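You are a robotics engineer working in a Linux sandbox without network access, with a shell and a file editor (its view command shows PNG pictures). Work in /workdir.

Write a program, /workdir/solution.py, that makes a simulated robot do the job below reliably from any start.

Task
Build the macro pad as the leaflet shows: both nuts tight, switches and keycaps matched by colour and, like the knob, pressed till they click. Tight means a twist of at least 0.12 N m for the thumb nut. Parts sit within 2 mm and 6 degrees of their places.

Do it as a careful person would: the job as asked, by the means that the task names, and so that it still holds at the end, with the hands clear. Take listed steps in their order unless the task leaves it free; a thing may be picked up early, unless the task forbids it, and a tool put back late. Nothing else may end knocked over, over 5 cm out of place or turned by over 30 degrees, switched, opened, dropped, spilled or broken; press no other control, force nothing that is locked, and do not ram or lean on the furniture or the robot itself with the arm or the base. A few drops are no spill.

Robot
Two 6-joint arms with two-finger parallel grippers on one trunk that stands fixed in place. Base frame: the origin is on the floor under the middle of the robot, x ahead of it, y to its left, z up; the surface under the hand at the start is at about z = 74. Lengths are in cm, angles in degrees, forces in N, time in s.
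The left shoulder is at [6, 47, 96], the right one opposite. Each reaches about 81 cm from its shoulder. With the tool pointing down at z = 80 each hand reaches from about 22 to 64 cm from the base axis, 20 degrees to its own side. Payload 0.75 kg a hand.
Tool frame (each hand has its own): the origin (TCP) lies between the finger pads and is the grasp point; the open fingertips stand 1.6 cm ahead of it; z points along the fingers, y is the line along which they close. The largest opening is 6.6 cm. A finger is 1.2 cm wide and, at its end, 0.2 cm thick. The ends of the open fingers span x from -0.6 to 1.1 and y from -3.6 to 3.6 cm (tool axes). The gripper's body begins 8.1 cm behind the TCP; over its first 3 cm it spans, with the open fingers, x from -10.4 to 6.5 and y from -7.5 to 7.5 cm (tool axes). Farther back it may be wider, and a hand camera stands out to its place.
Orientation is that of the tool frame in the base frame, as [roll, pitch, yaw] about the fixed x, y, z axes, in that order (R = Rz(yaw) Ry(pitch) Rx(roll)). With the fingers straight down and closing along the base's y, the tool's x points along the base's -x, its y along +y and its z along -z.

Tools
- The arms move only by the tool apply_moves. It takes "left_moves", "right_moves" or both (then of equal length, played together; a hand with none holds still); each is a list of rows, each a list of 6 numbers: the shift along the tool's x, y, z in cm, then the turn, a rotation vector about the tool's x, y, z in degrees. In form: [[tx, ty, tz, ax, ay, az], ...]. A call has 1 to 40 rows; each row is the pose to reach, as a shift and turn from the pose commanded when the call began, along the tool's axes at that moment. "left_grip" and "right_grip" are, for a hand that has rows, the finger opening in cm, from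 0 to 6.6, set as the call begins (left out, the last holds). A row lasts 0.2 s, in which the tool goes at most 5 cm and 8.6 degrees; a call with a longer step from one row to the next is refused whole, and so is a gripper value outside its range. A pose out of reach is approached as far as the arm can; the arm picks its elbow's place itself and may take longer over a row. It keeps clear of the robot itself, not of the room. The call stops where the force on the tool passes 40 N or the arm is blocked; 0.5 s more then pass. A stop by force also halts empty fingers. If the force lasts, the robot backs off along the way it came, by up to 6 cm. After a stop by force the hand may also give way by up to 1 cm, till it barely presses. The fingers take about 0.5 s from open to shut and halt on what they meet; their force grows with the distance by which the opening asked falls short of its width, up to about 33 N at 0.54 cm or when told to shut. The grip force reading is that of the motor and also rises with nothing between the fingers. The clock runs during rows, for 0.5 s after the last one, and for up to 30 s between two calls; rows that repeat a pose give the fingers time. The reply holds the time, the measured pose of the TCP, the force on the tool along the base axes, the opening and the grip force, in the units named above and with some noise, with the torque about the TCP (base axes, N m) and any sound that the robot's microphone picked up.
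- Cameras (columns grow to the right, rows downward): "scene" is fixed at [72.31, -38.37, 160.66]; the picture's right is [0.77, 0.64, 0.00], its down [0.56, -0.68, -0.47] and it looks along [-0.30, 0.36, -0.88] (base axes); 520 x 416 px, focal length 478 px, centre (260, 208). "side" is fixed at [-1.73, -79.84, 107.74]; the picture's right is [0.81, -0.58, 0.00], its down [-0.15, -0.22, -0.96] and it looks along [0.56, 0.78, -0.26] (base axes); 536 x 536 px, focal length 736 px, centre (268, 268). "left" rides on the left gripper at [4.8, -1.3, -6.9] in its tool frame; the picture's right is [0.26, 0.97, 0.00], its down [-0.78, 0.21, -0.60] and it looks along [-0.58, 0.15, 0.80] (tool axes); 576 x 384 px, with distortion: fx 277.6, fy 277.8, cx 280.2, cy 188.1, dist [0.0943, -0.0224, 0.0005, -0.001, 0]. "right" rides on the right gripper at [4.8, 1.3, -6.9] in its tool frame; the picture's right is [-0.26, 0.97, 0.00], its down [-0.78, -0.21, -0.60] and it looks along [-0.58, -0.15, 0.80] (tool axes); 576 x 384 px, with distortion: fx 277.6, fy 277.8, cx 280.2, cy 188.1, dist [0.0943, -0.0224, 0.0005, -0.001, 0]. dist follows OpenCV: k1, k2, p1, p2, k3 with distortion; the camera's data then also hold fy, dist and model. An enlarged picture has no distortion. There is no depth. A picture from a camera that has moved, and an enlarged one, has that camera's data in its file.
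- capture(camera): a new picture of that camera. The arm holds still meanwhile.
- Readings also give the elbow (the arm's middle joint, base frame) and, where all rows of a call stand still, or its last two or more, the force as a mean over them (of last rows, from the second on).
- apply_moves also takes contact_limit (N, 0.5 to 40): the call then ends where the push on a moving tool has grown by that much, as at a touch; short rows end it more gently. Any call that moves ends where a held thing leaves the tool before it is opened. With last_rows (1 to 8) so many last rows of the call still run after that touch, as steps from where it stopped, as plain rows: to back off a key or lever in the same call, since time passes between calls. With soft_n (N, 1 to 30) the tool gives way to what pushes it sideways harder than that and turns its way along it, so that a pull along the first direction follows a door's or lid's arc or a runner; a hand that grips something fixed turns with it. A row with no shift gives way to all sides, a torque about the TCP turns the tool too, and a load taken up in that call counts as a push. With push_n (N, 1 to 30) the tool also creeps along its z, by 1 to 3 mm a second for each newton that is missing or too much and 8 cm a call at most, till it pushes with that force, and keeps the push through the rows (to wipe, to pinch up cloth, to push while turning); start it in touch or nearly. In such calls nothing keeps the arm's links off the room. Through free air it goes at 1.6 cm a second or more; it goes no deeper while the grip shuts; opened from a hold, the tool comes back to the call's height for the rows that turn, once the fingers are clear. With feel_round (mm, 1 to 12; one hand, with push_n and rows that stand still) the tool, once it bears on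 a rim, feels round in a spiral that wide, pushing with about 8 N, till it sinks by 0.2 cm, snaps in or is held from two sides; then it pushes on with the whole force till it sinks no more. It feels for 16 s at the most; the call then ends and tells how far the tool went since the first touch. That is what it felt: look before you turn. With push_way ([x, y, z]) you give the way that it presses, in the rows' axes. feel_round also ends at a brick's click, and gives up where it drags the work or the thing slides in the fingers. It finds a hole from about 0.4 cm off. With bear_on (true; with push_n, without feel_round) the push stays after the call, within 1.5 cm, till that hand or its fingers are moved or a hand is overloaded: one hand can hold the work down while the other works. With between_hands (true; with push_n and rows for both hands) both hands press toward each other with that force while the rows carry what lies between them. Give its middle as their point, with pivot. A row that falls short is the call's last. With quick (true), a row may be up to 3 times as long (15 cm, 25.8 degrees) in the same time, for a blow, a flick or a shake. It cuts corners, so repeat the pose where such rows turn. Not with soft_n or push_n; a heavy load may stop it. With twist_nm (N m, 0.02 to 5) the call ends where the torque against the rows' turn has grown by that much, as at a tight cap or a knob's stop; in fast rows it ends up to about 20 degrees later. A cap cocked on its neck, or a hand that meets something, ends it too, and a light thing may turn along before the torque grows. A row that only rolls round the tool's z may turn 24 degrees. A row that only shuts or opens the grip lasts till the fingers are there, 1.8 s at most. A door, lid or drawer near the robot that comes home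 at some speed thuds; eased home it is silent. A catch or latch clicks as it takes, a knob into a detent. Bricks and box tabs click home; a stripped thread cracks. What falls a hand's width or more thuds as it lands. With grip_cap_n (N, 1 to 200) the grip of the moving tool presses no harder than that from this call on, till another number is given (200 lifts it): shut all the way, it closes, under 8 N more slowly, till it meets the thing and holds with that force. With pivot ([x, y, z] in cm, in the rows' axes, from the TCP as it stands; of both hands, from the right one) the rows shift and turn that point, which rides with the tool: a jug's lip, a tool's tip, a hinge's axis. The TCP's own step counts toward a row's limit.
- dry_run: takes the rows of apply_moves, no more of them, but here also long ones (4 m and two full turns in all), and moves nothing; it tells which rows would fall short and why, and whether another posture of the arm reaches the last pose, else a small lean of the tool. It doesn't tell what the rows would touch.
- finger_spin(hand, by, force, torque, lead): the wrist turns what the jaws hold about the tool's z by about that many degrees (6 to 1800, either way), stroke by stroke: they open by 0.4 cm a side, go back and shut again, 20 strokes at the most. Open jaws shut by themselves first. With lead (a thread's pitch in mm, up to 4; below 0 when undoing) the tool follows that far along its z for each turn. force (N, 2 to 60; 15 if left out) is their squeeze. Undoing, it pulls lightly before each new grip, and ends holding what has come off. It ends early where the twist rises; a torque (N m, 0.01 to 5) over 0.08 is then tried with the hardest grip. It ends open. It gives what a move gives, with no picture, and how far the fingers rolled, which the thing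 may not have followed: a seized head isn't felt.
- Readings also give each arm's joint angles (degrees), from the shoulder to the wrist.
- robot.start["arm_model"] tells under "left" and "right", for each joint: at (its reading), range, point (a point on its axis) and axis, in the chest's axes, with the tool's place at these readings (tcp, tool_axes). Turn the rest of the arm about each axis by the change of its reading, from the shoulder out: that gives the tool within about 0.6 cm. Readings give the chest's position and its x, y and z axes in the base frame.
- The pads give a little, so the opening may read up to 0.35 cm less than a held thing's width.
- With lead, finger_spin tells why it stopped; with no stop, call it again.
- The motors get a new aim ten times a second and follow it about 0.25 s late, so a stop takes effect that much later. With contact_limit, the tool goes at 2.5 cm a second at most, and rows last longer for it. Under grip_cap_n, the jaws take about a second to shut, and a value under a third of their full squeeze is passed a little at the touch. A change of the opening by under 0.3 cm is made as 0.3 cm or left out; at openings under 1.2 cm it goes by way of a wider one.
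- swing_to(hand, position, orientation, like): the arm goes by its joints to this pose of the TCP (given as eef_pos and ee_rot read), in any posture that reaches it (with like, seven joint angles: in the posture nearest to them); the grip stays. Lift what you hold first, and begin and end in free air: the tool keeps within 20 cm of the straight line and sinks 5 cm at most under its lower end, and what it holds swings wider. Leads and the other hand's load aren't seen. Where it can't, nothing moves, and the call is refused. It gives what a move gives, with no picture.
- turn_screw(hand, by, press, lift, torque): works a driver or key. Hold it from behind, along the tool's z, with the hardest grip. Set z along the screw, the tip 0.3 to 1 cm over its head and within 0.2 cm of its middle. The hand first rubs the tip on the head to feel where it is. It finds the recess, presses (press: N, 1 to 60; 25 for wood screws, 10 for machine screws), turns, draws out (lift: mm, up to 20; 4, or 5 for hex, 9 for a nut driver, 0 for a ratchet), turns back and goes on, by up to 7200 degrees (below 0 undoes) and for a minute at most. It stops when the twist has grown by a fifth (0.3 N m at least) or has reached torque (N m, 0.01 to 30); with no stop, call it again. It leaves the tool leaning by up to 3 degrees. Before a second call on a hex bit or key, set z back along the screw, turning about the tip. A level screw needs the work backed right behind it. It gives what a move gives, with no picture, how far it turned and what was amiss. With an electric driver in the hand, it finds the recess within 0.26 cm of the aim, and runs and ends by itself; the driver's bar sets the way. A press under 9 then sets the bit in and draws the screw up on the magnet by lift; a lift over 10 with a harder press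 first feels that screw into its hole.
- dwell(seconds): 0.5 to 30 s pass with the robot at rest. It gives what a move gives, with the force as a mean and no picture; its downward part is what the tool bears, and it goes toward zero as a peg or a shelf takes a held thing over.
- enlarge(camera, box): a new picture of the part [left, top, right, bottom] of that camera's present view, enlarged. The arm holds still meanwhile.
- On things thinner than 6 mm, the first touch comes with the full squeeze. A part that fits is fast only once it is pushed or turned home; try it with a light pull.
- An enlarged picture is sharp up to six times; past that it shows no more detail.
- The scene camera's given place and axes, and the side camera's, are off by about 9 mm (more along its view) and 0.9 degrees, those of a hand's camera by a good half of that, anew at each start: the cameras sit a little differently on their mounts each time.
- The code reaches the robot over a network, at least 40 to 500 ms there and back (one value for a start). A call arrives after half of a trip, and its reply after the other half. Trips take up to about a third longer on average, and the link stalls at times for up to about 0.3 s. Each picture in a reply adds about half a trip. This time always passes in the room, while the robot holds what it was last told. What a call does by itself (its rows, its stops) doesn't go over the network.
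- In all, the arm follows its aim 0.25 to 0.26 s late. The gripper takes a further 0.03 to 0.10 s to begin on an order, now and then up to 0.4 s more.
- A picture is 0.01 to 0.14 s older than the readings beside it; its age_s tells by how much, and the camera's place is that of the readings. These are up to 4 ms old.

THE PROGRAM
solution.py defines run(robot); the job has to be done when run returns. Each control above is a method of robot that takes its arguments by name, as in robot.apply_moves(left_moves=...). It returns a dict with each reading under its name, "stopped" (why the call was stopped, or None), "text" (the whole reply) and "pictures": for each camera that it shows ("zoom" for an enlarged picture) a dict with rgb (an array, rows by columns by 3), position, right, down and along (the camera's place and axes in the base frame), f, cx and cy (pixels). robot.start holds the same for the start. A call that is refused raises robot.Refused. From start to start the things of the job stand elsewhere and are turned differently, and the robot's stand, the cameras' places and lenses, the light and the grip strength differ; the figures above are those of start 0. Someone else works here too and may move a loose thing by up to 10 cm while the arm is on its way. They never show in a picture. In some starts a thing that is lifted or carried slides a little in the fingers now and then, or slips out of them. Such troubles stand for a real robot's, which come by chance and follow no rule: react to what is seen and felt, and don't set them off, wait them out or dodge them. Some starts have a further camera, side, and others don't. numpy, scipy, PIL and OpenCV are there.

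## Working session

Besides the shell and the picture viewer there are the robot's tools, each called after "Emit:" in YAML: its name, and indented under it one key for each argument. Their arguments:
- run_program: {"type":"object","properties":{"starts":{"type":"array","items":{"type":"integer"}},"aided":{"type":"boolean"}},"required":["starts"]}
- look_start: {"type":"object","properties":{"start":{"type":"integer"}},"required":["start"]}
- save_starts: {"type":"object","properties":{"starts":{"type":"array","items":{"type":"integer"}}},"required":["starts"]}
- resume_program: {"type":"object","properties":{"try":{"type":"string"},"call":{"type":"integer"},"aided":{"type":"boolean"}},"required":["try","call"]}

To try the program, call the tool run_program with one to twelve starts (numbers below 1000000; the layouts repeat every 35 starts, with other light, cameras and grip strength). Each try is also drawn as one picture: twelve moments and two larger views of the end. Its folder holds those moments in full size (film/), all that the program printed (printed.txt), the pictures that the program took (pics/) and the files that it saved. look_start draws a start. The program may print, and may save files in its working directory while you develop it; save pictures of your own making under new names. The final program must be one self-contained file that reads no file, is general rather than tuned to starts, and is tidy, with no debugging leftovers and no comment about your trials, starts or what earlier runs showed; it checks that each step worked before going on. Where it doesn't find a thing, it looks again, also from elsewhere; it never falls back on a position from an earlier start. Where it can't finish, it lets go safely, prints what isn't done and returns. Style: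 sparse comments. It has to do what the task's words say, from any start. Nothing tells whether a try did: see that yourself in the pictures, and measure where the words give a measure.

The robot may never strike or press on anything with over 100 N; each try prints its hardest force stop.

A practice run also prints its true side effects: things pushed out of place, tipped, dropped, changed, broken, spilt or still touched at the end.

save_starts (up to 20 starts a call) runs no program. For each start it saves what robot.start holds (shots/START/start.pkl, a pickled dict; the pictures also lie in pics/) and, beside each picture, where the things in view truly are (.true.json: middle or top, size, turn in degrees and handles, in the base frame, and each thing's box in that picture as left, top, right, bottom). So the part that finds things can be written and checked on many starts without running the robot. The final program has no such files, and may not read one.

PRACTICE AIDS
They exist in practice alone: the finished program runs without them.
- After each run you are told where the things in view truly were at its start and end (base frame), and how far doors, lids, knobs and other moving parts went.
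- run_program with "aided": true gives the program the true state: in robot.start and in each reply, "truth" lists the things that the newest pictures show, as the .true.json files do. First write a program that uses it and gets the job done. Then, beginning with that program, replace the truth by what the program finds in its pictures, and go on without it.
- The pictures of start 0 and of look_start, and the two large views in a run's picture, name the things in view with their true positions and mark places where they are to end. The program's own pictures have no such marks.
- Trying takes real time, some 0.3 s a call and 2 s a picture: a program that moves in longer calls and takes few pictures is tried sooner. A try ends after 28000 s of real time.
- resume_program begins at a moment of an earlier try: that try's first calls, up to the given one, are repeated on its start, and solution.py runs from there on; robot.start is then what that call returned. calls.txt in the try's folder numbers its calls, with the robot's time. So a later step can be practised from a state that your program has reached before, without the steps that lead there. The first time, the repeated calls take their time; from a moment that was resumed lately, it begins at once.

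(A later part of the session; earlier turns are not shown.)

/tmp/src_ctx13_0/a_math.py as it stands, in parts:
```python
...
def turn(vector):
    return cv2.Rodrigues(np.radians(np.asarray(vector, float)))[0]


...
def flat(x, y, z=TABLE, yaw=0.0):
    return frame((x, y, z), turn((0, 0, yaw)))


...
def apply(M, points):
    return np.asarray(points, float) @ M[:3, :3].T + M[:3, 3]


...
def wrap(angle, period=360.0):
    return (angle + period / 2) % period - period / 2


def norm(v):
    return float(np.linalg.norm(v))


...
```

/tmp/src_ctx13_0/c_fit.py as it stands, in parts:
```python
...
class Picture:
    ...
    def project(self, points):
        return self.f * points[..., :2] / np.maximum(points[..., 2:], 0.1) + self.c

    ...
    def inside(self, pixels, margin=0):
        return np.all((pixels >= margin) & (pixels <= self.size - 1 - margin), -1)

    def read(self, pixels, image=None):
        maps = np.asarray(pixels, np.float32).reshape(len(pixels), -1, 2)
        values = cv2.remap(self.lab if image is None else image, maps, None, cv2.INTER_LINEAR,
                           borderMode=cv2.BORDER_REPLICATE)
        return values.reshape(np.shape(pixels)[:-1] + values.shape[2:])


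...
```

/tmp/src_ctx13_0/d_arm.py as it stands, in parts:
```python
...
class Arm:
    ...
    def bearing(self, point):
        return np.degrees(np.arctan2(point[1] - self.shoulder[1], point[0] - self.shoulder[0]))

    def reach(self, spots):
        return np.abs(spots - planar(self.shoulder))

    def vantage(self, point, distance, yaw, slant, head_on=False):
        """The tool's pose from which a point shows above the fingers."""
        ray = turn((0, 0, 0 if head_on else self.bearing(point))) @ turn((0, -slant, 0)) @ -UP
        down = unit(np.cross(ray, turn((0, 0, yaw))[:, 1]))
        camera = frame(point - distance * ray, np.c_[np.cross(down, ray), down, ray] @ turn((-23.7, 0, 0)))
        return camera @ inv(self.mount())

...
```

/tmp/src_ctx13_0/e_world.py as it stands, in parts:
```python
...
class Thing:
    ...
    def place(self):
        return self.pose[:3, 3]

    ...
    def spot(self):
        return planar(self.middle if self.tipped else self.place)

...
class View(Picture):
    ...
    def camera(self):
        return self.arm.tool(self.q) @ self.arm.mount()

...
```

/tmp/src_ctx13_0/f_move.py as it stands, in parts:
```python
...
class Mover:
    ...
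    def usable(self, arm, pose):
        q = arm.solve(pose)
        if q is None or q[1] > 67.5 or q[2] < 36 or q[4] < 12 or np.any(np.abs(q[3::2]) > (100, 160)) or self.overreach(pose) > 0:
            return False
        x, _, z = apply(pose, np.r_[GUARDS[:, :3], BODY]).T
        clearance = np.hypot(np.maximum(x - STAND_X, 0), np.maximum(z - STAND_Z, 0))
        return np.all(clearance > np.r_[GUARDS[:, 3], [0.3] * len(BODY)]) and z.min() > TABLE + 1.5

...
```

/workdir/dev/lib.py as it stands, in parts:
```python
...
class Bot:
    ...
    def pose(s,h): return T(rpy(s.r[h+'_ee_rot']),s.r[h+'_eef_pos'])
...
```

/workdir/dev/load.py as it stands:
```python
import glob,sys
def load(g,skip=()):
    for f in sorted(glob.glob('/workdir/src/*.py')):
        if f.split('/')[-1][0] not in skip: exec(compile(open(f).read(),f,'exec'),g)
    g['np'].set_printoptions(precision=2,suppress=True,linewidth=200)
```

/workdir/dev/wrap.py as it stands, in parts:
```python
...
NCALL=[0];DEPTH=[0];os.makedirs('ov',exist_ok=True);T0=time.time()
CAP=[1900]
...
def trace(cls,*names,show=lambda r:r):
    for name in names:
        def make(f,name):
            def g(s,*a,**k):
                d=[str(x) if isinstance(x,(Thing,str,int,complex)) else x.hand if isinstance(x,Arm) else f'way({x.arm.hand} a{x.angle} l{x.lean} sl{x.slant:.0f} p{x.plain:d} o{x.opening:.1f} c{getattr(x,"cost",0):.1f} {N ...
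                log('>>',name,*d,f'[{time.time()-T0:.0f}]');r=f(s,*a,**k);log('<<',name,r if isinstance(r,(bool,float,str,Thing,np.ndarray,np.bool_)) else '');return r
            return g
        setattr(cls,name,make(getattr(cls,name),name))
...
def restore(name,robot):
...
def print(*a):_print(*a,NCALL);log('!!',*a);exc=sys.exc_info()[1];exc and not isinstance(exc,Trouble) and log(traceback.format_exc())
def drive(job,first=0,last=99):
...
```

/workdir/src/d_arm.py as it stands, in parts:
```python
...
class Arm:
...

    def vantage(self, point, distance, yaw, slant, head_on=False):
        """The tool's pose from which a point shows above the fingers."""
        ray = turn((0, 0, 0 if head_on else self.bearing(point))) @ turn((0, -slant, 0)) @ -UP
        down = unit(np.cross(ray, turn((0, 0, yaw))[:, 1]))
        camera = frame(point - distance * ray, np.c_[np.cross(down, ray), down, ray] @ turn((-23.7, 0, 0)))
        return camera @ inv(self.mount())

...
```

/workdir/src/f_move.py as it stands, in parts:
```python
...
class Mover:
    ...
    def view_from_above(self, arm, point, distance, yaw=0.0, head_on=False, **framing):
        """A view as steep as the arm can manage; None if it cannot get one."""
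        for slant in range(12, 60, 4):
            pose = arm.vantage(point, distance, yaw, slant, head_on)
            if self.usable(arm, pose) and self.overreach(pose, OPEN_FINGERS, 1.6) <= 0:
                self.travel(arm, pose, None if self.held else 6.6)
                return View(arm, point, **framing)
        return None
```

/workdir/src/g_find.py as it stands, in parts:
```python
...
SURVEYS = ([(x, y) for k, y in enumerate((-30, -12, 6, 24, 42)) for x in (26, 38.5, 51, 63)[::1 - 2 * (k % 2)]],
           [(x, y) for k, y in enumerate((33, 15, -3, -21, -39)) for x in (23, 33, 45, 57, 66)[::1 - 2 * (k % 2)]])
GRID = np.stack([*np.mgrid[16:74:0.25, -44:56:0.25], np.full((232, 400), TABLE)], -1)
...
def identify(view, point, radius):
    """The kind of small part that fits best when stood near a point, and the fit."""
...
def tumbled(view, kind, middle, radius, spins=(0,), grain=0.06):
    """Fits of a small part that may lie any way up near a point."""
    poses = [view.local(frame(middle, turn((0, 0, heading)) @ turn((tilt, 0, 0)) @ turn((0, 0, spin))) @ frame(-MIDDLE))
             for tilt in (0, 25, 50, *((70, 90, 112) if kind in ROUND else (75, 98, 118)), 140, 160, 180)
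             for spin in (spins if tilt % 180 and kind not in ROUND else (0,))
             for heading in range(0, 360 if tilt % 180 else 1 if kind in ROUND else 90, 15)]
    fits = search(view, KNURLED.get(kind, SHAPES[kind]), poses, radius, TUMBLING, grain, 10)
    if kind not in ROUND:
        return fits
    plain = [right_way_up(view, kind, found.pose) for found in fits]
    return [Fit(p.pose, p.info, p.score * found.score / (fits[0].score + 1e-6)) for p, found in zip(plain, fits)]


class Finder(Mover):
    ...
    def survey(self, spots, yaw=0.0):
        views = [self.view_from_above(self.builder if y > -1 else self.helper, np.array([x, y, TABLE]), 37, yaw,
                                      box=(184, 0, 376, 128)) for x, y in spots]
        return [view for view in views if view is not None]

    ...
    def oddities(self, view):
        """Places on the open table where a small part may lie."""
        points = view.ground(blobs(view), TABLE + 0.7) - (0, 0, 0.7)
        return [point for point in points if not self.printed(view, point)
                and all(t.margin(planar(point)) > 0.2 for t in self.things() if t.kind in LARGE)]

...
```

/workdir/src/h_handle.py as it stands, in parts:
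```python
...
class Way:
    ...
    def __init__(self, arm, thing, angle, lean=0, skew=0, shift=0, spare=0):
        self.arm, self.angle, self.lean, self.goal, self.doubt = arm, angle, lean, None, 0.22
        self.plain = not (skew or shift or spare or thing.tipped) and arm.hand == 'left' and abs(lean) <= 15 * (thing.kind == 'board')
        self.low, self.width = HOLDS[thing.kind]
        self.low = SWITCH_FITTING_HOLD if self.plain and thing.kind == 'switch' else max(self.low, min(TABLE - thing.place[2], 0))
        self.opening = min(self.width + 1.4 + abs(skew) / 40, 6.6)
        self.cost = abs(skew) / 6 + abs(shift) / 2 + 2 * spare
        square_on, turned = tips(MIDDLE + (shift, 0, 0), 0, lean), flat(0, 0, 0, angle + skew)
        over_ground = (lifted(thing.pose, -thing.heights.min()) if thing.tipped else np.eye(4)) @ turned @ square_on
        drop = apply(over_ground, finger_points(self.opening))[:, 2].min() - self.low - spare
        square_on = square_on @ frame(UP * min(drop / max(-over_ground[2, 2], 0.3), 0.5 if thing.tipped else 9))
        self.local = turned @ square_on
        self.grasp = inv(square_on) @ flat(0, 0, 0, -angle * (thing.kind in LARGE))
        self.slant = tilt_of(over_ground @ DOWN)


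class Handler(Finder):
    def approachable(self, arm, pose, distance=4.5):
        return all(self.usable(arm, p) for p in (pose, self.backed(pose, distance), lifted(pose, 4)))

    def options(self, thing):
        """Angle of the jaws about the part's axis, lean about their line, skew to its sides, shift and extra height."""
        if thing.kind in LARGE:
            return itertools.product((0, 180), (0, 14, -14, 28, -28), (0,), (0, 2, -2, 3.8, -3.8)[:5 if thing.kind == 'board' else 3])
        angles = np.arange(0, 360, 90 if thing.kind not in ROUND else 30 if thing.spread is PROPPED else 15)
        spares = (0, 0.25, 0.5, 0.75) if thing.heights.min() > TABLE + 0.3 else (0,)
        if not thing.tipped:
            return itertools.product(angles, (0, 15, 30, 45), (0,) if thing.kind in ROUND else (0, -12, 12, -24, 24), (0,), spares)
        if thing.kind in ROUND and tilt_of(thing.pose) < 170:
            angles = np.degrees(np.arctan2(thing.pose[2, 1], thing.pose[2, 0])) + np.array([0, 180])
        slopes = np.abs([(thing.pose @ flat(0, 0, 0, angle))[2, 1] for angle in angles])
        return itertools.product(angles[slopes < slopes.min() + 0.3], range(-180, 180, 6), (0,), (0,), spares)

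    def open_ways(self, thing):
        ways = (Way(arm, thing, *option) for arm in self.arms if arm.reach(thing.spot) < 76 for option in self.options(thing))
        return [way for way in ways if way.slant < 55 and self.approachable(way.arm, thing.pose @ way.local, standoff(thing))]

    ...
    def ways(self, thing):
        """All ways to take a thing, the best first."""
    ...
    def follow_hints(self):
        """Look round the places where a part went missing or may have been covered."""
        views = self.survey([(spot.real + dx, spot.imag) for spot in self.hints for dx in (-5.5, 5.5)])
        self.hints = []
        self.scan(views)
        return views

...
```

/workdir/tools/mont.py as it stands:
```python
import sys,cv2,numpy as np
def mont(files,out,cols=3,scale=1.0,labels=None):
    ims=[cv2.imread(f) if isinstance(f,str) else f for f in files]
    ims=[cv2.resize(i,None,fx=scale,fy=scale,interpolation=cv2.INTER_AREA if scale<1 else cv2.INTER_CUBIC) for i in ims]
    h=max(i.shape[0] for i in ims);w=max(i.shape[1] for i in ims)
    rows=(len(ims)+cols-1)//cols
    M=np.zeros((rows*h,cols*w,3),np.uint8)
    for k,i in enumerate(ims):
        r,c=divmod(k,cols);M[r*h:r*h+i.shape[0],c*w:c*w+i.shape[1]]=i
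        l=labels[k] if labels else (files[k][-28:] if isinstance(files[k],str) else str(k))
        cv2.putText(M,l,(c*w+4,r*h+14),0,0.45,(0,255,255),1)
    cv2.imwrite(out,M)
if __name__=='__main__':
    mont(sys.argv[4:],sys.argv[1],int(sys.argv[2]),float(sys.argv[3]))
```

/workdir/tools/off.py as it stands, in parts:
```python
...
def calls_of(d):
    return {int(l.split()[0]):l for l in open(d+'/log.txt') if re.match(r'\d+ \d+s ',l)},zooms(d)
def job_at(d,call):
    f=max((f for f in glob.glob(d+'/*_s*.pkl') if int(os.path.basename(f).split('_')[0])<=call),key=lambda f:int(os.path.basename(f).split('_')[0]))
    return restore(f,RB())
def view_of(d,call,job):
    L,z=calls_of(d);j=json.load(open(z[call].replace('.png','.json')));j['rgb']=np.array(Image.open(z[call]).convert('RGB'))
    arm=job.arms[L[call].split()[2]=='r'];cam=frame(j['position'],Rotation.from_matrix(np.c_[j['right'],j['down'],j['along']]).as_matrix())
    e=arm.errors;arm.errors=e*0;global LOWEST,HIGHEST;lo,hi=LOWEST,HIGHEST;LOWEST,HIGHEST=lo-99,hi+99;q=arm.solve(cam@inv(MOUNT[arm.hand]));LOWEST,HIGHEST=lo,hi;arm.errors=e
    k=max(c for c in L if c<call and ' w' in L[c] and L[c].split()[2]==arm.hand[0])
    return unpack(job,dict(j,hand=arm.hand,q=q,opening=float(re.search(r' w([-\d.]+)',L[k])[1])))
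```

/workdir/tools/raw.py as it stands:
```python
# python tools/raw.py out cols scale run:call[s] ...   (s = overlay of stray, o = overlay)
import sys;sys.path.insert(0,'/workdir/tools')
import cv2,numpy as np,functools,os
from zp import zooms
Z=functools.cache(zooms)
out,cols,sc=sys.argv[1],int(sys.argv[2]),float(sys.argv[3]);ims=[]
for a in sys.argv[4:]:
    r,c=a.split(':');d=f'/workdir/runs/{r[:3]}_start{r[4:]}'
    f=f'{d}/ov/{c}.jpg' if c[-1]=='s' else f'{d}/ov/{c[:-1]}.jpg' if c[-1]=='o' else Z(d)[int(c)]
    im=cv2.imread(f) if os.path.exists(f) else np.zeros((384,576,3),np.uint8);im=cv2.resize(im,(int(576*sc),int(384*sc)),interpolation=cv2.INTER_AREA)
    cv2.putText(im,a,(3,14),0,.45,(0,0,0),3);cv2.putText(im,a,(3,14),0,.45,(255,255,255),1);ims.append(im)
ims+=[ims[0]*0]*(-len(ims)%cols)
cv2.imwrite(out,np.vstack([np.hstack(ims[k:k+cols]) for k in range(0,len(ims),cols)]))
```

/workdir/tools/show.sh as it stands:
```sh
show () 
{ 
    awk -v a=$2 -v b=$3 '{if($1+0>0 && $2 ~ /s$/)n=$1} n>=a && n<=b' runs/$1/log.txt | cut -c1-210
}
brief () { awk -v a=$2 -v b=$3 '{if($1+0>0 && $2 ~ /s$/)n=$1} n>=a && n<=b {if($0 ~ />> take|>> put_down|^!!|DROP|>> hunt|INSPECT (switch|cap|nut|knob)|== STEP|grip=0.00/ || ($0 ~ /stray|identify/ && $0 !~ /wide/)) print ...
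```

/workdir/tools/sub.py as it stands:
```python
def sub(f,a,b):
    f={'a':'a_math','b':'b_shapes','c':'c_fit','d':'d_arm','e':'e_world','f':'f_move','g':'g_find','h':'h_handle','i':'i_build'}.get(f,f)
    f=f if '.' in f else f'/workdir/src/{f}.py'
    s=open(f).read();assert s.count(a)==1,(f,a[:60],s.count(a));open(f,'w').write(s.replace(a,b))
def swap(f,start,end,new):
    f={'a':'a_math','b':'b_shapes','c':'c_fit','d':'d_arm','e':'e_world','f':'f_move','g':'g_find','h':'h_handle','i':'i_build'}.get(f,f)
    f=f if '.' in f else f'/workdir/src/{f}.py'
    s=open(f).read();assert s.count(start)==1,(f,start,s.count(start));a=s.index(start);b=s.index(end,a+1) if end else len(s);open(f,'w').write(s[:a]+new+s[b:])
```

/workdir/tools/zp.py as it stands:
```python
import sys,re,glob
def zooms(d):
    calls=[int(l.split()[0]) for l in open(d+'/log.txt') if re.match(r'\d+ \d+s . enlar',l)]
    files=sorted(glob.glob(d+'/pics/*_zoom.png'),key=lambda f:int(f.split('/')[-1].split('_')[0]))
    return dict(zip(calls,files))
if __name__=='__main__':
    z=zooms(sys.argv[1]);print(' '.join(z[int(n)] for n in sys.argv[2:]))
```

View /workdir/runs/056_start231/film.png

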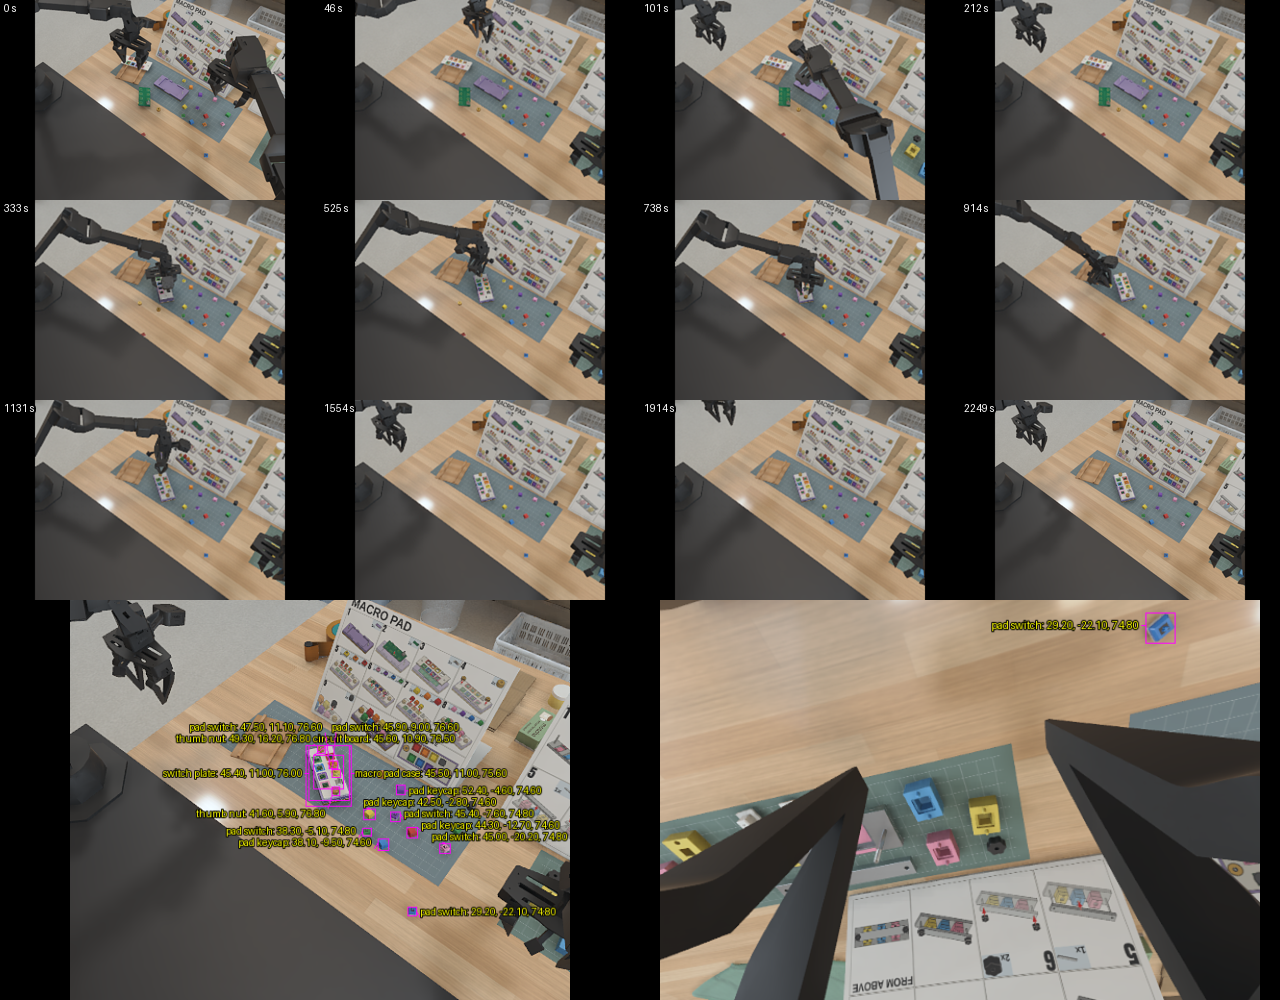

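```bash
cd /workdir; . tools/show.sh; show 056_start231 598 606 | grep -v "^ *\(fit\|search\)" | cut -c1-150 | head -30; python tools/raw.py /tmp/m.png 3 0.9 056_231:600 056_231:606 056_231:643 056_231:661 056_231:640 056_231:608
```

```text
598 1084s l enlar camera=left box=[160, 31, 391, 185] 
   INSPECT switch 0.73 [ 0.02 -0.01 -0.07 -0.65  0.35  0.17] clicked
   INSPECT stem 0.92 [-0.    0.01 -0.02  0.28  0.21  0.09] clicked
<< persist True
>> persist the red switch  switch red  [1070]
>> take red switch way(right a90 l45 sl45 p0 o2.9 c4.6 [28.  2.]) [1070]
599 1091s l apply 27r -> [26.95, 40.73, 98.27] F[3.3, -1.0, 0.9] Tz-0.04 w3.01 g0.1 
600 1098s r apply 34r grip=2.86 -> [24.75, 0.95, 81.98] F[-3.3, -5.9, 1.4] Tz-0.02 w2.87 g0.1 
601 1100s r apply 4r grip=2.86 -> [24.74, 0.95, 79.33] F[-5.5, -4.8, 1.9] Tz0.04 w2.87 g0.0 
602 1100s r enlar camera=right box=[194, 53, 359, 163] 
      identify cap 0.11 164 [-0.86 -0.36  1.46  0.55 -0.84 84.77] [ 0.2  -0.26]
      stray red switch 0.15 [17.17  2.99 74.92] tilt 172 
<< take False
>> survey  [1079]
603 1108s r apply 34r -> [27.06, -37.86, 97.28] F[3.2, 1.5, 1.6] Tz0.03 w2.87 g0.0 
604 1109s r apply 4r -> [26.1, -40.15, 98.05] F[3.1, 1.8, -0.1] Tz0.05 w2.87 g0.0 
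605 1114s l apply 19r grip=6.60 -> [18.15, 7.63, 101.65] F[-1.2, 4.3, -1.7] Tz-0.06 w6.61 g0.1 
606 1114s l enlar camera=left box=[184, 0, 376, 128] Traceback (most recent call last):
  File "/workdir/tools/raw.py", line 9, in <module>
    f=f'{d}/ov/{c}.jpg' if c[-1]=='s' else f'{d}/ov/{c[:-1]}.jpg' if c[-1]=='o' else Z(d)[int(c)]
                                                                                     ~~~~^^^^^^^^
KeyError: 600
```

View /tmp/m.png

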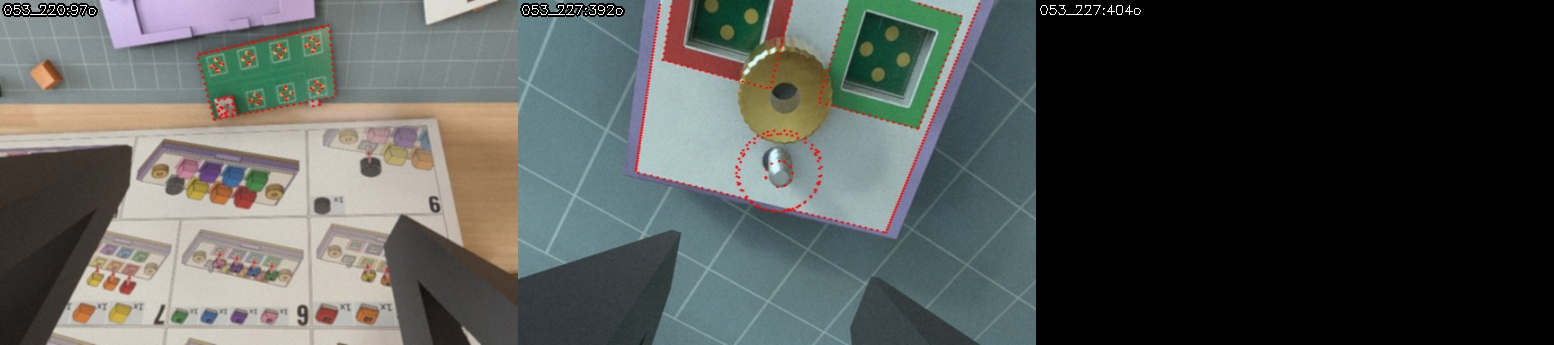

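```bash
cd /workdir; python tools/raw.py /tmp/m.png 3 0.9 056_231:602 056_231:606 056_231:643 056_231:661 056_231:640 056_231:608
```

```text
(no output)
```

View /tmp/m.png

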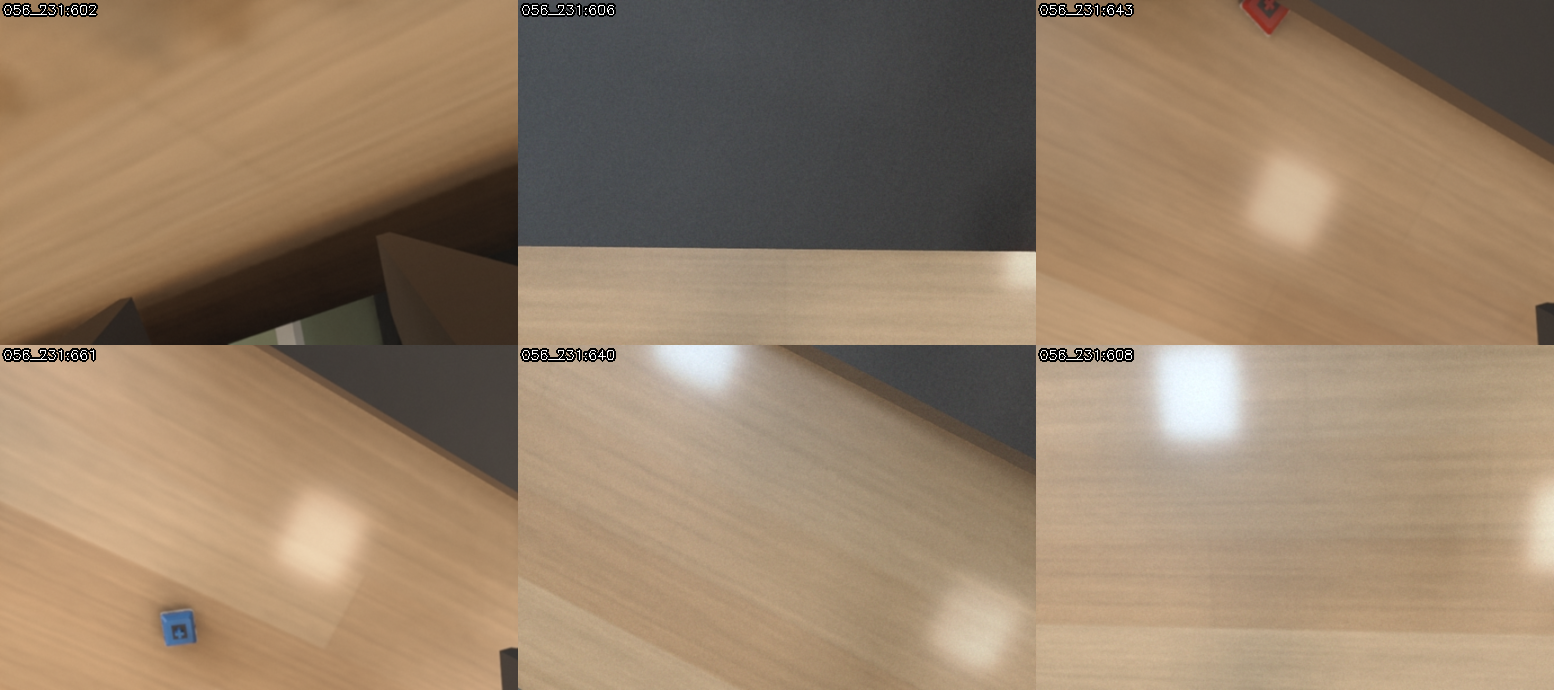

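```bash
cd /workdir; cat > /tmp/t1.py <<'E'
exec(open('/workdir/tools/off.py').read())
d='runs/056_start231';job=job_at(d,600);L,z=calls_of(d);P=np.array([17.8,-6.8,74.7])
for c in sorted(z):
    if c<603 or 'box=[184, 0, 376, 128]' not in L[c]:continue
    v=view_of(d,c,job);px=v.project(apply(inv(v.camera()),P))
    if v.inside(px,0):
        o=[p for p in job.oddities(v) if norm(p[:2]-P[:2])<2]
        r=[identify(v,p,0.6) for p in o]
        print(c,px.round(),v.size,v.camera()[:3,3].round(1),[p.round(1) for p in o],[(k,round(f.score,2)) for k,f in r])
job.loose=[t for t in job.loose if (t.kind,t.colour)!=('switch','red')]
for x in(17,17.8,18.5,19.5):
  for y in(-20,-6.8,3,15,28):
    row=[]
    for yaw in(0,-17,30,45):
        t=Thing('switch',flat(x,y,TABLE,yaw),'red');w=job.ways(t);row.append((len(w),w and (w[0].arm.hand[0],w[0].lean)))
    print(x,y,row)
E
python /tmp/t1.py
```

```text
606 [ 67. 242.] [576 384] [ 14.2   9.9 110.1] [] []
643 [259.   7.] [576 384] [ 20.2 -10.2 109.9] [] []
971 [190.  28.] [576 384] [ 20.4 -10.  109.8] [array([18.2, -6.9, 74. ])] [('switch', 0.53)]
1049 [514.  42.] [576 384] [ 22.1 -18.7 110.2] [array([18.1, -7. , 74. ])] [('switch', 0.46)]
1133 [154.  93.] [576 384] [ 20.2 -10.1 109.6] [array([18.1, -7. , 74. ])] [('switch', 0.48)]
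1211 [539.  98.] [576 384] [ 22.4 -18.6 110.3] [array([18., -7., 74.])] [('switch', 0.47)]
17 -20 [(0, []), (0, []), (0, []), (0, [])]
17 -6.8 [(0, []), (0, []), (0, []), (0, [])]
17 3 [(0, []), (0, []), (0, []), (0, [])]
17 15 [(0, []), (0, []), (0, []), (0, [])]
17 28 [(0, []), (0, []), (0, []), (0, [])]
17.8 -20 [(0, []), (0, []), (0, []), (0, [])]
17.8 -6.8 [(0, []), (0, []), (0, []), (0, [])]
17.8 3 [(0, []), (0, []), (0, []), (0, [])]
17.8 15 [(0, []), (0, []), (0, []), (0, [])]
17.8 28 [(0, []), (0, []), (0, []), (0, [])]
18.5 -20 [(0, []), (0, []), (0, []), (0, [])]
18.5 -6.8 [(0, []), (0, []), (0, []), (0, [])]
18.5 3 [(0, []), (0, []), (0, []), (0, [])]
18.5 15 [(0, []), (0, []), (0, []), (0, [])]
18.5 28 [(0, []), (0, []), (0, []), (0, [])]
19.5 -20 [(0, []), (0, []), (0, []), (0, [])]
19.5 -6.8 [(1, ('r', 45)), (2, ('r', 45)), (1, ('r', 45)), (0, [])]
19.5 3 [(1, ('l', 45)), (3, ('r', 45)), (1, ('l', 45)), (0, [])]
19.5 15 [(1, ('l', 45)), (2, ('l', 45)), (1, ('l', 45)), (0, [])]
19.5 28 [(0, []), (0, []), (0, []), (0, [])]
```

```bash
cd /workdir; cat > /tmp/t1.py <<'E'
exec(open('/workdir/tools/off.py').read())
d='runs/056_start231';job=job_at(d,600)
def ext(t):
    for a,lean,sk,sp in itertools.product(range(0,360,90),(-30,-15,0,15,30,45,52,58),(0,-12,12,-24,24,-36,36),(0,.45)):
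        for arm in job.arms:
            if arm.reach(t.spot)<76:
                w=Way(arm,t,a,lean,sk,0,sp)
                if job.approachable(arm,t.pose@w.local):return f'{arm.hand[0]}{lean},{sk},{sp}'
for y in(-34,-27,-20,-13,-6.8,3,15,22,28,36):
    row=[]
    for yaw in(0,30):
        a=next((x for x in np.arange(17,28,.5) if job.open_ways(Thing('switch',flat(x,y,TABLE,yaw),'red'))),None)
        b=next(((x,e) for x in np.arange(16,28,.5) for e in [ext(Thing('switch',flat(x,y,TABLE,yaw),'red'))] if e),None)
        row.append(f'{a} -> {b and float(b[0])} {b and b[1]}')
    print(y,row)
E
time python /tmp/t1.py; grep -c "take False" runs/056_start*/log.txt runs/049_start*/log.txt
```

```text
-34 ['22.5 -> 18.5 r-30,0,0.45', '23.5 -> 19.0 r-30,-24,0']
-27 ['21.5 -> 18.5 r-30,0,0.45', '22.5 -> 19.0 r-30,-24,0']
-20 ['20.0 -> 18.5 r-30,0,0.45', '21.0 -> 19.0 r-30,-24,0']
-13 ['19.5 -> 18.0 r52,0,0.45', '19.5 -> 18.5 r52,-24,0.45']
-6.8 ['19.5 -> 18.0 r52,0,0.45', '19.5 -> 18.5 r52,-24,0.45']
3 ['19.5 -> 18.0 l52,0,0.45', '19.5 -> 18.5 l52,-24,0.45']
15 ['19.5 -> 18.0 l52,0,0.45', '19.5 -> 18.5 l52,-24,0.45']
22 ['19.5 -> 18.5 l-30,0,0.45', '19.5 -> 19.0 l-30,-24,0']
28 ['21.0 -> 18.5 l-30,0,0.45', '21.0 -> 19.0 l-30,-24,0']
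36 ['22.5 -> 18.5 l-30,0,0.45', '23.0 -> 19.0 l-30,-24,0']
runs/056_start229/log.txt:0
runs/056_start230/log.txt:4
runs/056_start231/log.txt:1
runs/056_start232/log.txt:0
runs/056_start233/log.txt:1
runs/056_start234/log.txt:0
runs/056_start235/log.txt:0
runs/056_start236/log.txt:0
runs/056_start237/log.txt:0
runs/056_start238/log.txt:0
runs/056_start239/log.txt:1
runs/056_start240/log.txt:0
runs/049_start180/log.txt:0
runs/049_start185/log.txt:1
runs/049_start186/log.txt:1
runs/049_start190/log.txt:2
runs/049_start191/log.txt:0
runs/049_start194/log.txt:0
runs/049_start197/log.txt:0
runs/049_start200/log.txt:1
runs/049_start201/log.txt:1
runs/049_start202/log.txt:1
runs/049_start204/log.txt:0
runs/049_start205/log.txt:1
real	0m20.001s
user	0m20.119s
sys	0m0.040s
```

```bash
cd /workdir; grep -n "def restore" -A12 dev/wrap.py; grep -n "def drive" -A16 dev/wrap.py; cat > /tmp/e.py <<'E'
from sub import *
sub('d',"def vantage(self, point, distance, yaw, slant, head_on=False):","def vantage(self, point, distance, yaw, slant, heading):")
sub('d',"turn((0, 0, 0 if head_on else self.bearing(point)))","turn((0, 0, heading))")
sub('f','''        for slant in range(12, 60, 4):
            pose = arm.vantage(point, distance, yaw, slant, head_on)
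''','''        heading = 0 if head_on else arm.bearing(point)
        if point[0] < STAND_X + 5:
            heading, yaw = 180, 0
        for slant in range(12, 60, 4):
            pose = arm.vantage(point, distance, yaw, slant, heading)
''')
sub('g',"for x in (23, 33, 45, 57, 66)","for x in (21.5, 33, 45, 57, 66)")
sub('h',"views = self.survey([(spot.real + dx, spot.imag) for spot","views = self.survey([(max(spot.real + dx, STAND_X + 3), spot.imag) for spot")
sub('h',"""        if not thing.tipped:
            return itertools.product(angles, (0, 15, 30, 45), (0,) if thing.kind in ROUND else (0, -12, 12, -24, 24), (0,), spares)
""","""        if not thing.tipped:
            leans, skews, shifts = (0, 15, 30, 45), (0,) if thing.kind in ROUND else (0, -12, 12, -24, 24), (0,)
            if thing.place[0] < STAND_X + 7:
                leans, shifts, spares = (*leans, 53, -30), (0, -0.45, 0.45), (0, 0.45)
            return itertools.product(angles, leans, skews, shifts, spares)
""")
sub('h',"self.cost = abs(skew) / 6 + abs(shift) / 2 + 2 * spare","self.cost = abs(skew) / 6 + abs(shift) * (0.5 if thing.kind in LARGE else 8) + 4 * spare")
sub('h',"thing.kind not in LARGE else 8","XX") if 0 else None
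E
PYTHONPATH=tools python /tmp/e.py; cat > /tmp/t1.py <<'E'
exec(open('/workdir/tools/off.py').read())
import time
d='runs/056_start231';job=job_at(d,600)
job.loose=[t for t in job.loose if (t.kind,t.colour)!=('switch','red')]
for x,y in((17.8,-6.8),(18.3,-6.8),(19.6,3.3),(21.1,2.5),(22.5,-11.7),(19,-25),(19,28),(23,20)):
    row=[]
    for yaw in(0,-17,30,45):
        t=Thing('switch',flat(x,y,TABLE,yaw),'red');t0=time.time();w=job.ways(t);row.append(f'{len(w)} '+(f'{w[0].arm.hand[0]}{w[0].lean} c{w[0].cost:.1f}' if w else '')+f' {time.time()-t0:.1f}s')
    print(x,y,row)
for y in(-39,-21,-7,-1,3,15,33):
  arm=job.builder if y>-1 else job.helper
  print(y,[next((s for s in range(12,60,4) if job.usable(arm,arm.vantage(np.array([x,y,74.]),dist,0,s,180))),None) for x in(17.8,21.5) for dist in(37,17)])
E
python /tmp/t1.py
```

```text
79:def restore(name,robot):
80-    register();job,NCALL[0]=pickle.load(open(name,'rb'))
81-    for a in job.arms:a.robot=robot
82-    job.state.update(robot.start)
83-    for t in job.things()+[s[2] for s in job.world.sightings if s[2] is not None]:
84-        t.spread=PROPPED if t.spread[2]>1 else RESTING if np.array_equal(t.spread,RESTING) else t.spread
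85-        if t is not job.pad:t.shape=SHAPES[t.kind]
86-        t.__dict__.setdefault('failures',[])
87-    [a.__dict__.setdefault('paper',np.zeros(2)) for a in job.arms];job.__dict__.setdefault('filled',[]);job.__dict__.setdefault('searches',0)
88-    return job
89-def listing(job):
90-    log('things',' | '.join(f'{t} {t.place[:2].round(1)} {yaw_of(t.pose):.0f} {t.score:.2f}' for t in job.things()),'leaflet',job.leaflet)
91-
114:def drive(job,first=0,last=99):
115-    try:
116-        for k,a in list(enumerate(job.steps()))[first:last]:
117-            if k:dump(job,f'{NCALL[0]}_s{k}.pkl')
118-            if not job.persist(*a):print('FAILED',a[0]);break
119-            if not k:listing(job)
120-        job.withdraw()
121-    except Cap:print('CAP')
122-    print('end cpu',round(time.process_time()),'real',round(time.time()-T0))
123-
124-def pack(v):return dict(rgb=v.rgb,f=v.f,cx=v.c[0]+.5,cy=v.c[1]+.5,hand=v.arm.hand,q=v.q,opening=v.opening)
125-def unpack(job,d):
126-    v=View.__new__(View);Picture.__init__(v,d);v.arm=job.arms[d['hand']=='right'];v.q=d['q'];v.opening=d['opening']
127-    v.blockers=[(finger_shape(v.opening,0.06),inv(v.arm.mount()))];return v
17.8 -6.8 ['1 r53 c11.6 0.3s', '2 r53 c13.6 0.3s', '1 r53 c15.6 0.3s', '0  0.3s']
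18.3 -6.8 ['7 r-30 c6.2 0.3s', '8 r53 c10.0 0.3s', '4 r-30 c12.0 0.3s', '0  0.3s']
19.6 3.3 ['72 l-30 c2.7 0.3s', '68 l-30 c2.6 0.3s', '33 l-30 c4.8 0.3s', '19 l-30 c8.3 0.3s']
21.1 2.5 ['129 l-30 c2.7 0.4s', '134 l-30 c2.6 0.4s', '97 l-30 c2.8 0.4s', '93 l-30 c4.5 0.4s']
22.5 -11.7 ['116 r-30 c2.5 0.4s', '148 r-30 c2.6 0.4s', '148 r-30 c2.3 0.4s', '146 r-30 c2.2 0.4s']
19 -25 ['11 r-30 c2.3 0.2s', '11 r-30 c4.4 0.2s', '5 r-30 c6.3 0.2s', '2 r-30 c11.7 0.2s']
19 28 ['11 l-30 c2.4 0.1s', '11 l-30 c4.3 0.1s', '5 l-30 c6.4 0.1s', '2 l-30 c11.7 0.1s']
23 20 ['112 l-30 c2.4 0.3s', '116 l-30 c2.4 0.4s', '133 l-30 c2.2 0.4s', '118 l-30 c2.2 0.4s']
-39 [12, 12, 12, 12]
-21 [12, 12, 12, 12]
-7 [12, 12, 12, 12]
-1 [None, 12, None, 12]
3 [12, 12, None, 12]
15 [12, 12, 12, 12]
33 [12, 12, 12, 12]
```

```bash
cd /workdir; cat > /tmp/e.py <<'E'
from sub import *
sub('f',"heading, yaw = 180, 0","heading, yaw = np.copysign(125, heading), 0")
sub('h',"""        self.cost = abs(skew) / 6 + abs(shift) * (0.5 if thing.kind in LARGE else 8) + 4 * spare
""","""        self.cost = abs(skew) / 6 + abs(shift) / 2 + 2 * spare
        if thing.kind not in LARGE and not thing.tipped:
            self.cost += 8 * abs(shift) + 3 * (lean < 0)
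""")
E
PYTHONPATH=tools python /tmp/e.py; sed -i 's/,0,s,180)/,0,s,125*(1 if arm is job.helper else -1))/; s/for y in(-39,-21,-7,-1,3,15,33)/for y in(-39,-21,-7,-1,-.9,3,15,33)/' /tmp/t1.py; python /tmp/t1.py
cat > dev/resume2.py <<'E'
import sys; sys.path.insert(0,'/workdir/dev')
from load import load; load(globals()); exec(open('/workdir/dev/wrap.py').read())
trace(Job,'take','put_down','tow','find_large','survey','offer','persist','recover','press','hunt','locate')
import json
def run(robot):
    f,first,last=json.load(open('/workdir/dev/resume2.json'))
    job=restore(f,robot);CAP[0]=NCALL[0]+600
    drive(job,first,last)
E
echo '["/workdir/runs/056_start231/598_s7.pkl",7,8]' > dev/resume2.json; cp dev/resume2.py solution.py
```

```text
17.8 -6.8 ['1 r53 c10.9 0.3s', '2 r53 c12.9 0.3s', '1 r53 c14.9 0.3s', '0  0.3s']
18.3 -6.8 ['7 r53 c7.1 0.3s', '8 r53 c9.1 0.3s', '4 r53 c11.1 0.3s', '0  0.3s']
19.6 3.3 ['72 l45 c4.7 0.4s', '68 r45 c5.5 0.4s', '33 l53 c7.0 0.3s', '19 l-30 c10.4 0.3s']
21.1 2.5 ['129 r30 c3.6 0.4s', '134 r30 c4.4 0.4s', '97 l45 c4.7 0.4s', '93 r45 c6.6 0.4s']
22.5 -11.7 ['116 r15 c2.6 0.4s', '148 r15 c3.4 0.4s', '148 l30 c5.1 0.4s', '146 l30 c4.0 0.4s']
19 -25 ['11 r-30 c5.3 0.2s', '11 r-30 c7.4 0.2s', '5 r-30 c9.3 0.2s', '2 r-30 c14.0 0.2s']
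19 28 ['11 l-30 c5.4 0.2s', '11 l-30 c7.3 0.2s', '5 l-30 c9.4 0.2s', '2 l-30 c14.0 0.1s']
23 20 ['112 l15 c2.7 0.4s', '116 l15 c2.8 0.4s', '133 l15 c3.3 0.4s', '118 l30 c3.7 0.4s']
-39 [12, 12, 12, 12]
-21 [12, 12, 12, 12]
-7 [12, 12, 12, 12]
-1 [12, 12, 12, 12]
-0.9 [12, 12, 12, 12]
3 [12, 12, 12, 12]
15 [12, 12, 12, 12]
33 [12, 12, 12, 12]
```

Emit:
resume_program:
  try: "056_start231"
  call: 598

```text
start 231: the program ran to its end; ended at 2158 s after 601 calls; force stops 0; side effects: none; picture: runs/057_start231/film.png
truly, at the start (base frame, cm): macro pad case middle [47.0, 8.0, 75.6], turned -90.0 degrees; circuit board middle [36.0, 14.2, 75.9], turned -140.0 degrees; switch plate middle [48.9, 31.2, 75.5], turned -73.0 degrees; thumb nut middle [31.9, 14.0, 74.5], turned -48.0 degrees; thumb nut middle [34.4, 5.3, 74.5], turned -110.0 degrees; pad switch middle [38.3, -5.1, 74.8], turned -135.0 degrees; pad switch middle [21.1, 2.5, 74.8], turned -20.0 degrees; pad switch middle [45.0, -20.2, 74.8], turned 160.0 degrees; pad switch middle [29.2, -22.1, 74.8], turned -149.0 degrees; pad switch middle [54.4, 5.9, 74.8], turned -79.0 degrees; pad switch middle [45.4, -7.6, 74.8], turned -77.0 degrees; pad switch middle [40.3, -14.5, 74.8], turned -119.0 degrees; pad keycap middle [52.4, -4.6, 74.6], turned -62.0 degrees; pad keycap middle [42.5, -2.8, 74.6], turned -100.0 degrees; pad keycap middle [38.1, -9.5, 74.6], turned -27.0 degrees; pad keycap middle [44.3, -12.7, 74.6], turned -120.0 degrees
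truly, at the end (base frame, cm): macro pad case middle [45.5, 11.0, 75.6], turned -127.0 degrees; circuit board middle [45.6, 10.9, 76.5], turned -127.0 degrees; switch plate middle [45.4, 11.0, 76.0], turned -127.0 degrees; thumb nut middle [41.6, 5.9, 76.8], turned -35.0 degrees; thumb nut middle [49.3, 16.2, 76.8], turned -83.0 degrees; pad switch middle [38.3, -5.1, 74.8], turned -135.0 degrees; pad switch middle [16.9, -7.4, 74.8], turned -34.0 degrees; pad switch middle [45.0, -20.2, 74.8], turned 160.0 degrees; pad switch middle [29.2, -22.1, 74.8], turned -149.0 degrees; pad switch middle [45.9, 9.0, 76.6], turned 143.0 degrees; pad switch middle [45.4, -7.6, 74.8], turned -77.0 degrees; pad switch middle [47.5, 11.1, 76.6], turned 143.0 degrees; pad keycap middle [52.4, -4.6, 74.6], turned -62.0 degrees; pad keycap middle [42.5, -2.8, 74.6], turned -100.0 degrees; pad keycap middle [38.1, -9.5, 74.6], turned -27.0 degrees; pad keycap middle [44.3, -12.7, 74.6], turned -120.0 degrees
the red switch: the switch is not to be found [703]
the red switch: the switch is not to be found [779]
the red switch: the switch is not to be found [867]
the red switch: the switch is not to be found [944]
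the red switch: the switch is not to be found [1031]
the red switch: the switch is not to be found [1109]
the red switch: the switch is not to be found [1195]
CAP [1199]
end cpu 195 real 1677 [1199]
```

```bash
cd /workdir; . tools/show.sh; show 057_start231 598 650 | grep -v "^ *\(fit\|search\)" | cut -c1-170 | head -90
```

```text
599 1091s l apply 27r -> [27.04, 40.66, 98.22] F[3.1, -2.2, 0.1] Tz-0.05 w3.01 g0.1 
600 1099s r apply 34r grip=2.86 -> [24.81, 1.03, 81.92] F[-2.1, -4.6, 2.1] Tz0.03 w2.87 g0.0 
601 1100s r apply 4r grip=2.86 -> [24.75, 1.04, 79.4] F[-2.8, -3.9, 1.6] Tz0.02 w2.87 g0.1 
602 1100s r enlar camera=right box=[195, 50, 361, 160] 
      identify cap 0.12 167 [-0.96 -0.06  1.44 -0.27 -0.19  1.95] [ 0.2  -0.26]
      stray red switch 0.13 [17.13  3.15 74.92] tilt 171 
<< take False
>> locate switch red [834]
>> survey  [834]
603 1108s r apply 34r -> [27.03, -37.89, 97.29] F[4.1, 2.0, 1.3] Tz0.01 w2.87 g0.1 
604 1109s r apply 4r -> [26.05, -40.14, 98.1] F[4.0, 0.7, 1.2] Tz0.04 w2.87 g0.1 
605 1114s l apply 18r grip=6.60 -> [27.11, 6.73, 100.82] F[-2.9, 5.1, -2.5] Tz-0.08 w6.61 g0.1 
606 1114s l enlar camera=left box=[184, 0, 376, 128] 
607 1116s l apply 8r grip=6.60 -> [27.93, 7.23, 102.12] F[4.7, -5.3, 1.6] Tz-0.05 w6.61 g0.1 
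608 1116s l enlar camera=left box=[184, 0, 376, 128] 
<< survey 
<< locate red switch
>> take red switch way(right a90 l53 sl53 p0 o3.2 c12.9 [28.  1.]) [844]
609 1121s l apply 18r -> [27.18, 40.72, 98.15] F[3.5, -2.1, 1.4] Tz0.07 w6.61 g0.1 
610 1128s r apply 34r grip=3.16 -> [23.54, -7.5, 81.95] F[-3.8, -4.2, 1.2] Tz-0.02 w3.15 g0.0 
611 1130s r apply 6r grip=3.16 -> [23.47, -7.41, 79.23] F[-3.4, -4.1, 2.0] Tz0.04 w3.15 g0.0 
612 1133s r apply 11r -> [19.93, -6.95, 76.96] F[0.7, 0.8, 1.5] Tz0.03 w3.15 g0.0 
613 1134s r apply 2r -> [19.88, -7.08, 76.66] F[-4.5, -4.1, 2.0] Tz-0.08 w3.15 g0.1 
614 1135s r apply 2r -> [19.83, -7.16, 76.39] F[-3.5, -4.1, 2.5] Tz0.03 w3.15 g0.1 
      sink -0.12 [0.11 0.06 0.12] [ 0.5  -0.04 -0.11]
615 1136s r apply 3r grip=0.00 -> [19.85, -7.13, 76.31] F[-2.7, -3.1, 2.4] Tz-0.01 w0.0 g21.8 
616 1137s r apply 2r grip=3.16 -> [19.86, -7.09, 76.27] F[-3.3, -3.8, 2.0] Tz-0.06 w3.18 g0.0 
617 1139s r apply 5r -> [22.2, -7.57, 78.25] F[-1.4, -0.1, -2.7] Tz-0.04 w3.18 g0.1 
<< take False
>> locate switch red [856]
>> survey  [856]
618 1146s r apply 34r grip=6.60 -> [27.05, -11.57, 101.05] F[4.0, 4.7, 0.0] Tz0.0 w6.61 g0.0 
619 1148s r apply 4r grip=6.60 -> [27.02, -12.1, 101.6] F[3.0, 4.2, 0.2] Tz0.03 w6.61 g0.1 
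620 1148s r enlar camera=right box=[184, 0, 376, 128] 
621 1150s r apply 8r grip=6.60 -> [24.45, -12.65, 102.52] F[4.1, 3.8, 1.0] Tz0.06 w6.61 g0.0 
622 1150s r enlar camera=right box=[184, 0, 376, 128] 
<< survey 
>> hunt switch red  [863]
623 1154s r apply 16r -> [26.01, -39.9, 98.16] F[2.7, 2.1, 1.4] Tz0.01 w6.61 g0.0 
624 1158s l apply 18r grip=6.60 -> [48.74, 13.8, 90.54] F[-4.7, 3.8, 0.2] Tz0.08 w6.61 g0.2 
625 1158s l enlar camera=left box=[177, 0, 384, 137] 
626 1160s l apply 7r grip=6.60 -> [45.66, 10.0, 90.2] F[-3.3, 3.8, 0.4] Tz-0.07 w6.61 g0.1 
627 1160s l enlar camera=left box=[175, 0, 382, 138] 
628 1162s l apply 7r grip=6.60 -> [42.7, 5.95, 90.36] F[-5.2, 7.1, -0.4] Tz-0.08 w6.61 g0.1 
629 1162s l enlar camera=left box=[176, 0, 383, 137] 
      stray red switch 0.5 [46.33 15.13 76.11] tilt 161 wide
      stray red switch 0.48 [48.96 13.15 75.88] tilt 151 wide
      stray red switch 0.5 [43.29 10.94 75.96] tilt 159 wide
      stray red switch 0.45 [41.91  8.78 74.92] tilt 162 wide
630 1169s l apply 9r grip=6.60 -> [47.38, 13.29, 85.15] F[4.4, -6.3, -0.9] Tz0.09 w6.61 g0.1 
631 1169s l enlar camera=left box=[211, 17, 354, 113] 
      stray red switch 0.38 [46.5  15.06 75.41] tilt 155 
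632 1172s l apply 7r grip=6.60 -> [44.35, 9.02, 85.19] F[-5.1, 6.8, 0.1] Tz0.03 w6.61 g0.0 
633 1172s l enlar camera=left box=[209, 14, 352, 109] 
      stray red switch 0.34 [43.38 10.85 75.52] tilt 156 
634 1175s l apply 8r grip=6.60 -> [50.08, 11.38, 85.13] F[-7.0, 6.2, -0.3] Tz0.01 w6.61 g0.0 
635 1175s l enlar camera=left box=[209, 16, 351, 111] 
      stray red switch 0.37 [49.09 13.13 75.4 ] tilt 154 
636 1178s l apply 8r grip=6.60 -> [42.68, 6.66, 84.1] F[6.0, -4.7, -1.4] Tz-0.06 w6.61 g0.1 
637 1178s l enlar camera=left box=[212, 16, 355, 111] 
      stray red switch 0.37 [41.96  8.68 74.91] tilt 156 
<< hunt 
>> survey  25 [887]
638 1183s l apply 20r grip=6.60 -> [29.12, 38.33, 101.27] F[4.2, -1.9, 0.6] Tz-0.05 w6.61 g0.0 
639 1183s l enlar camera=left box=[184, 0, 376, 128] 
640 1186s l apply 10r grip=6.60 -> [31.65, 37.8, 102.35] F[3.3, -0.3, 1.6] Tz-0.06 w6.61 g0.0 
641 1186s l enlar camera=left box=[184, 0, 376, 128] 
642 1188s l apply 9r grip=6.60 -> [43.01, 36.47, 101.89] F[-4.5, 0.9, -1.9] Tz0.09 w6.61 g0.1 
643 1188s l enlar camera=left box=[184, 0, 376, 128] 
644 1191s l apply 10r grip=6.60 -> [54.73, 35.64, 102.35] F[-7.2, 1.8, -2.1] Tz-0.01 w6.61 g0.0 
645 1191s l enlar camera=left box=[184, 0, 376, 128] 
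646 1193s l apply 7r grip=6.60 -> [59.77, 36.0, 101.55] F[-5.8, 0.9, -1.6] Tz0.05 w6.61 g0.0 
647 1193s l enlar camera=left box=[184, 0, 376, 128] 
648 1196s l apply 11r grip=6.60 -> [58.94, 21.23, 100.74] F[-9.8, 4.2, -3.7] Tz-0.07 w6.61 g0.0 
649 1196s l enlar camera=left box=[184, 0, 376, 128] 
650 1198s l apply 7r grip=6.60 -> [53.8, 19.76, 101.64] F[10.8, -4.3, 2.4] Tz-0.09 w6.61 g0.1 
```

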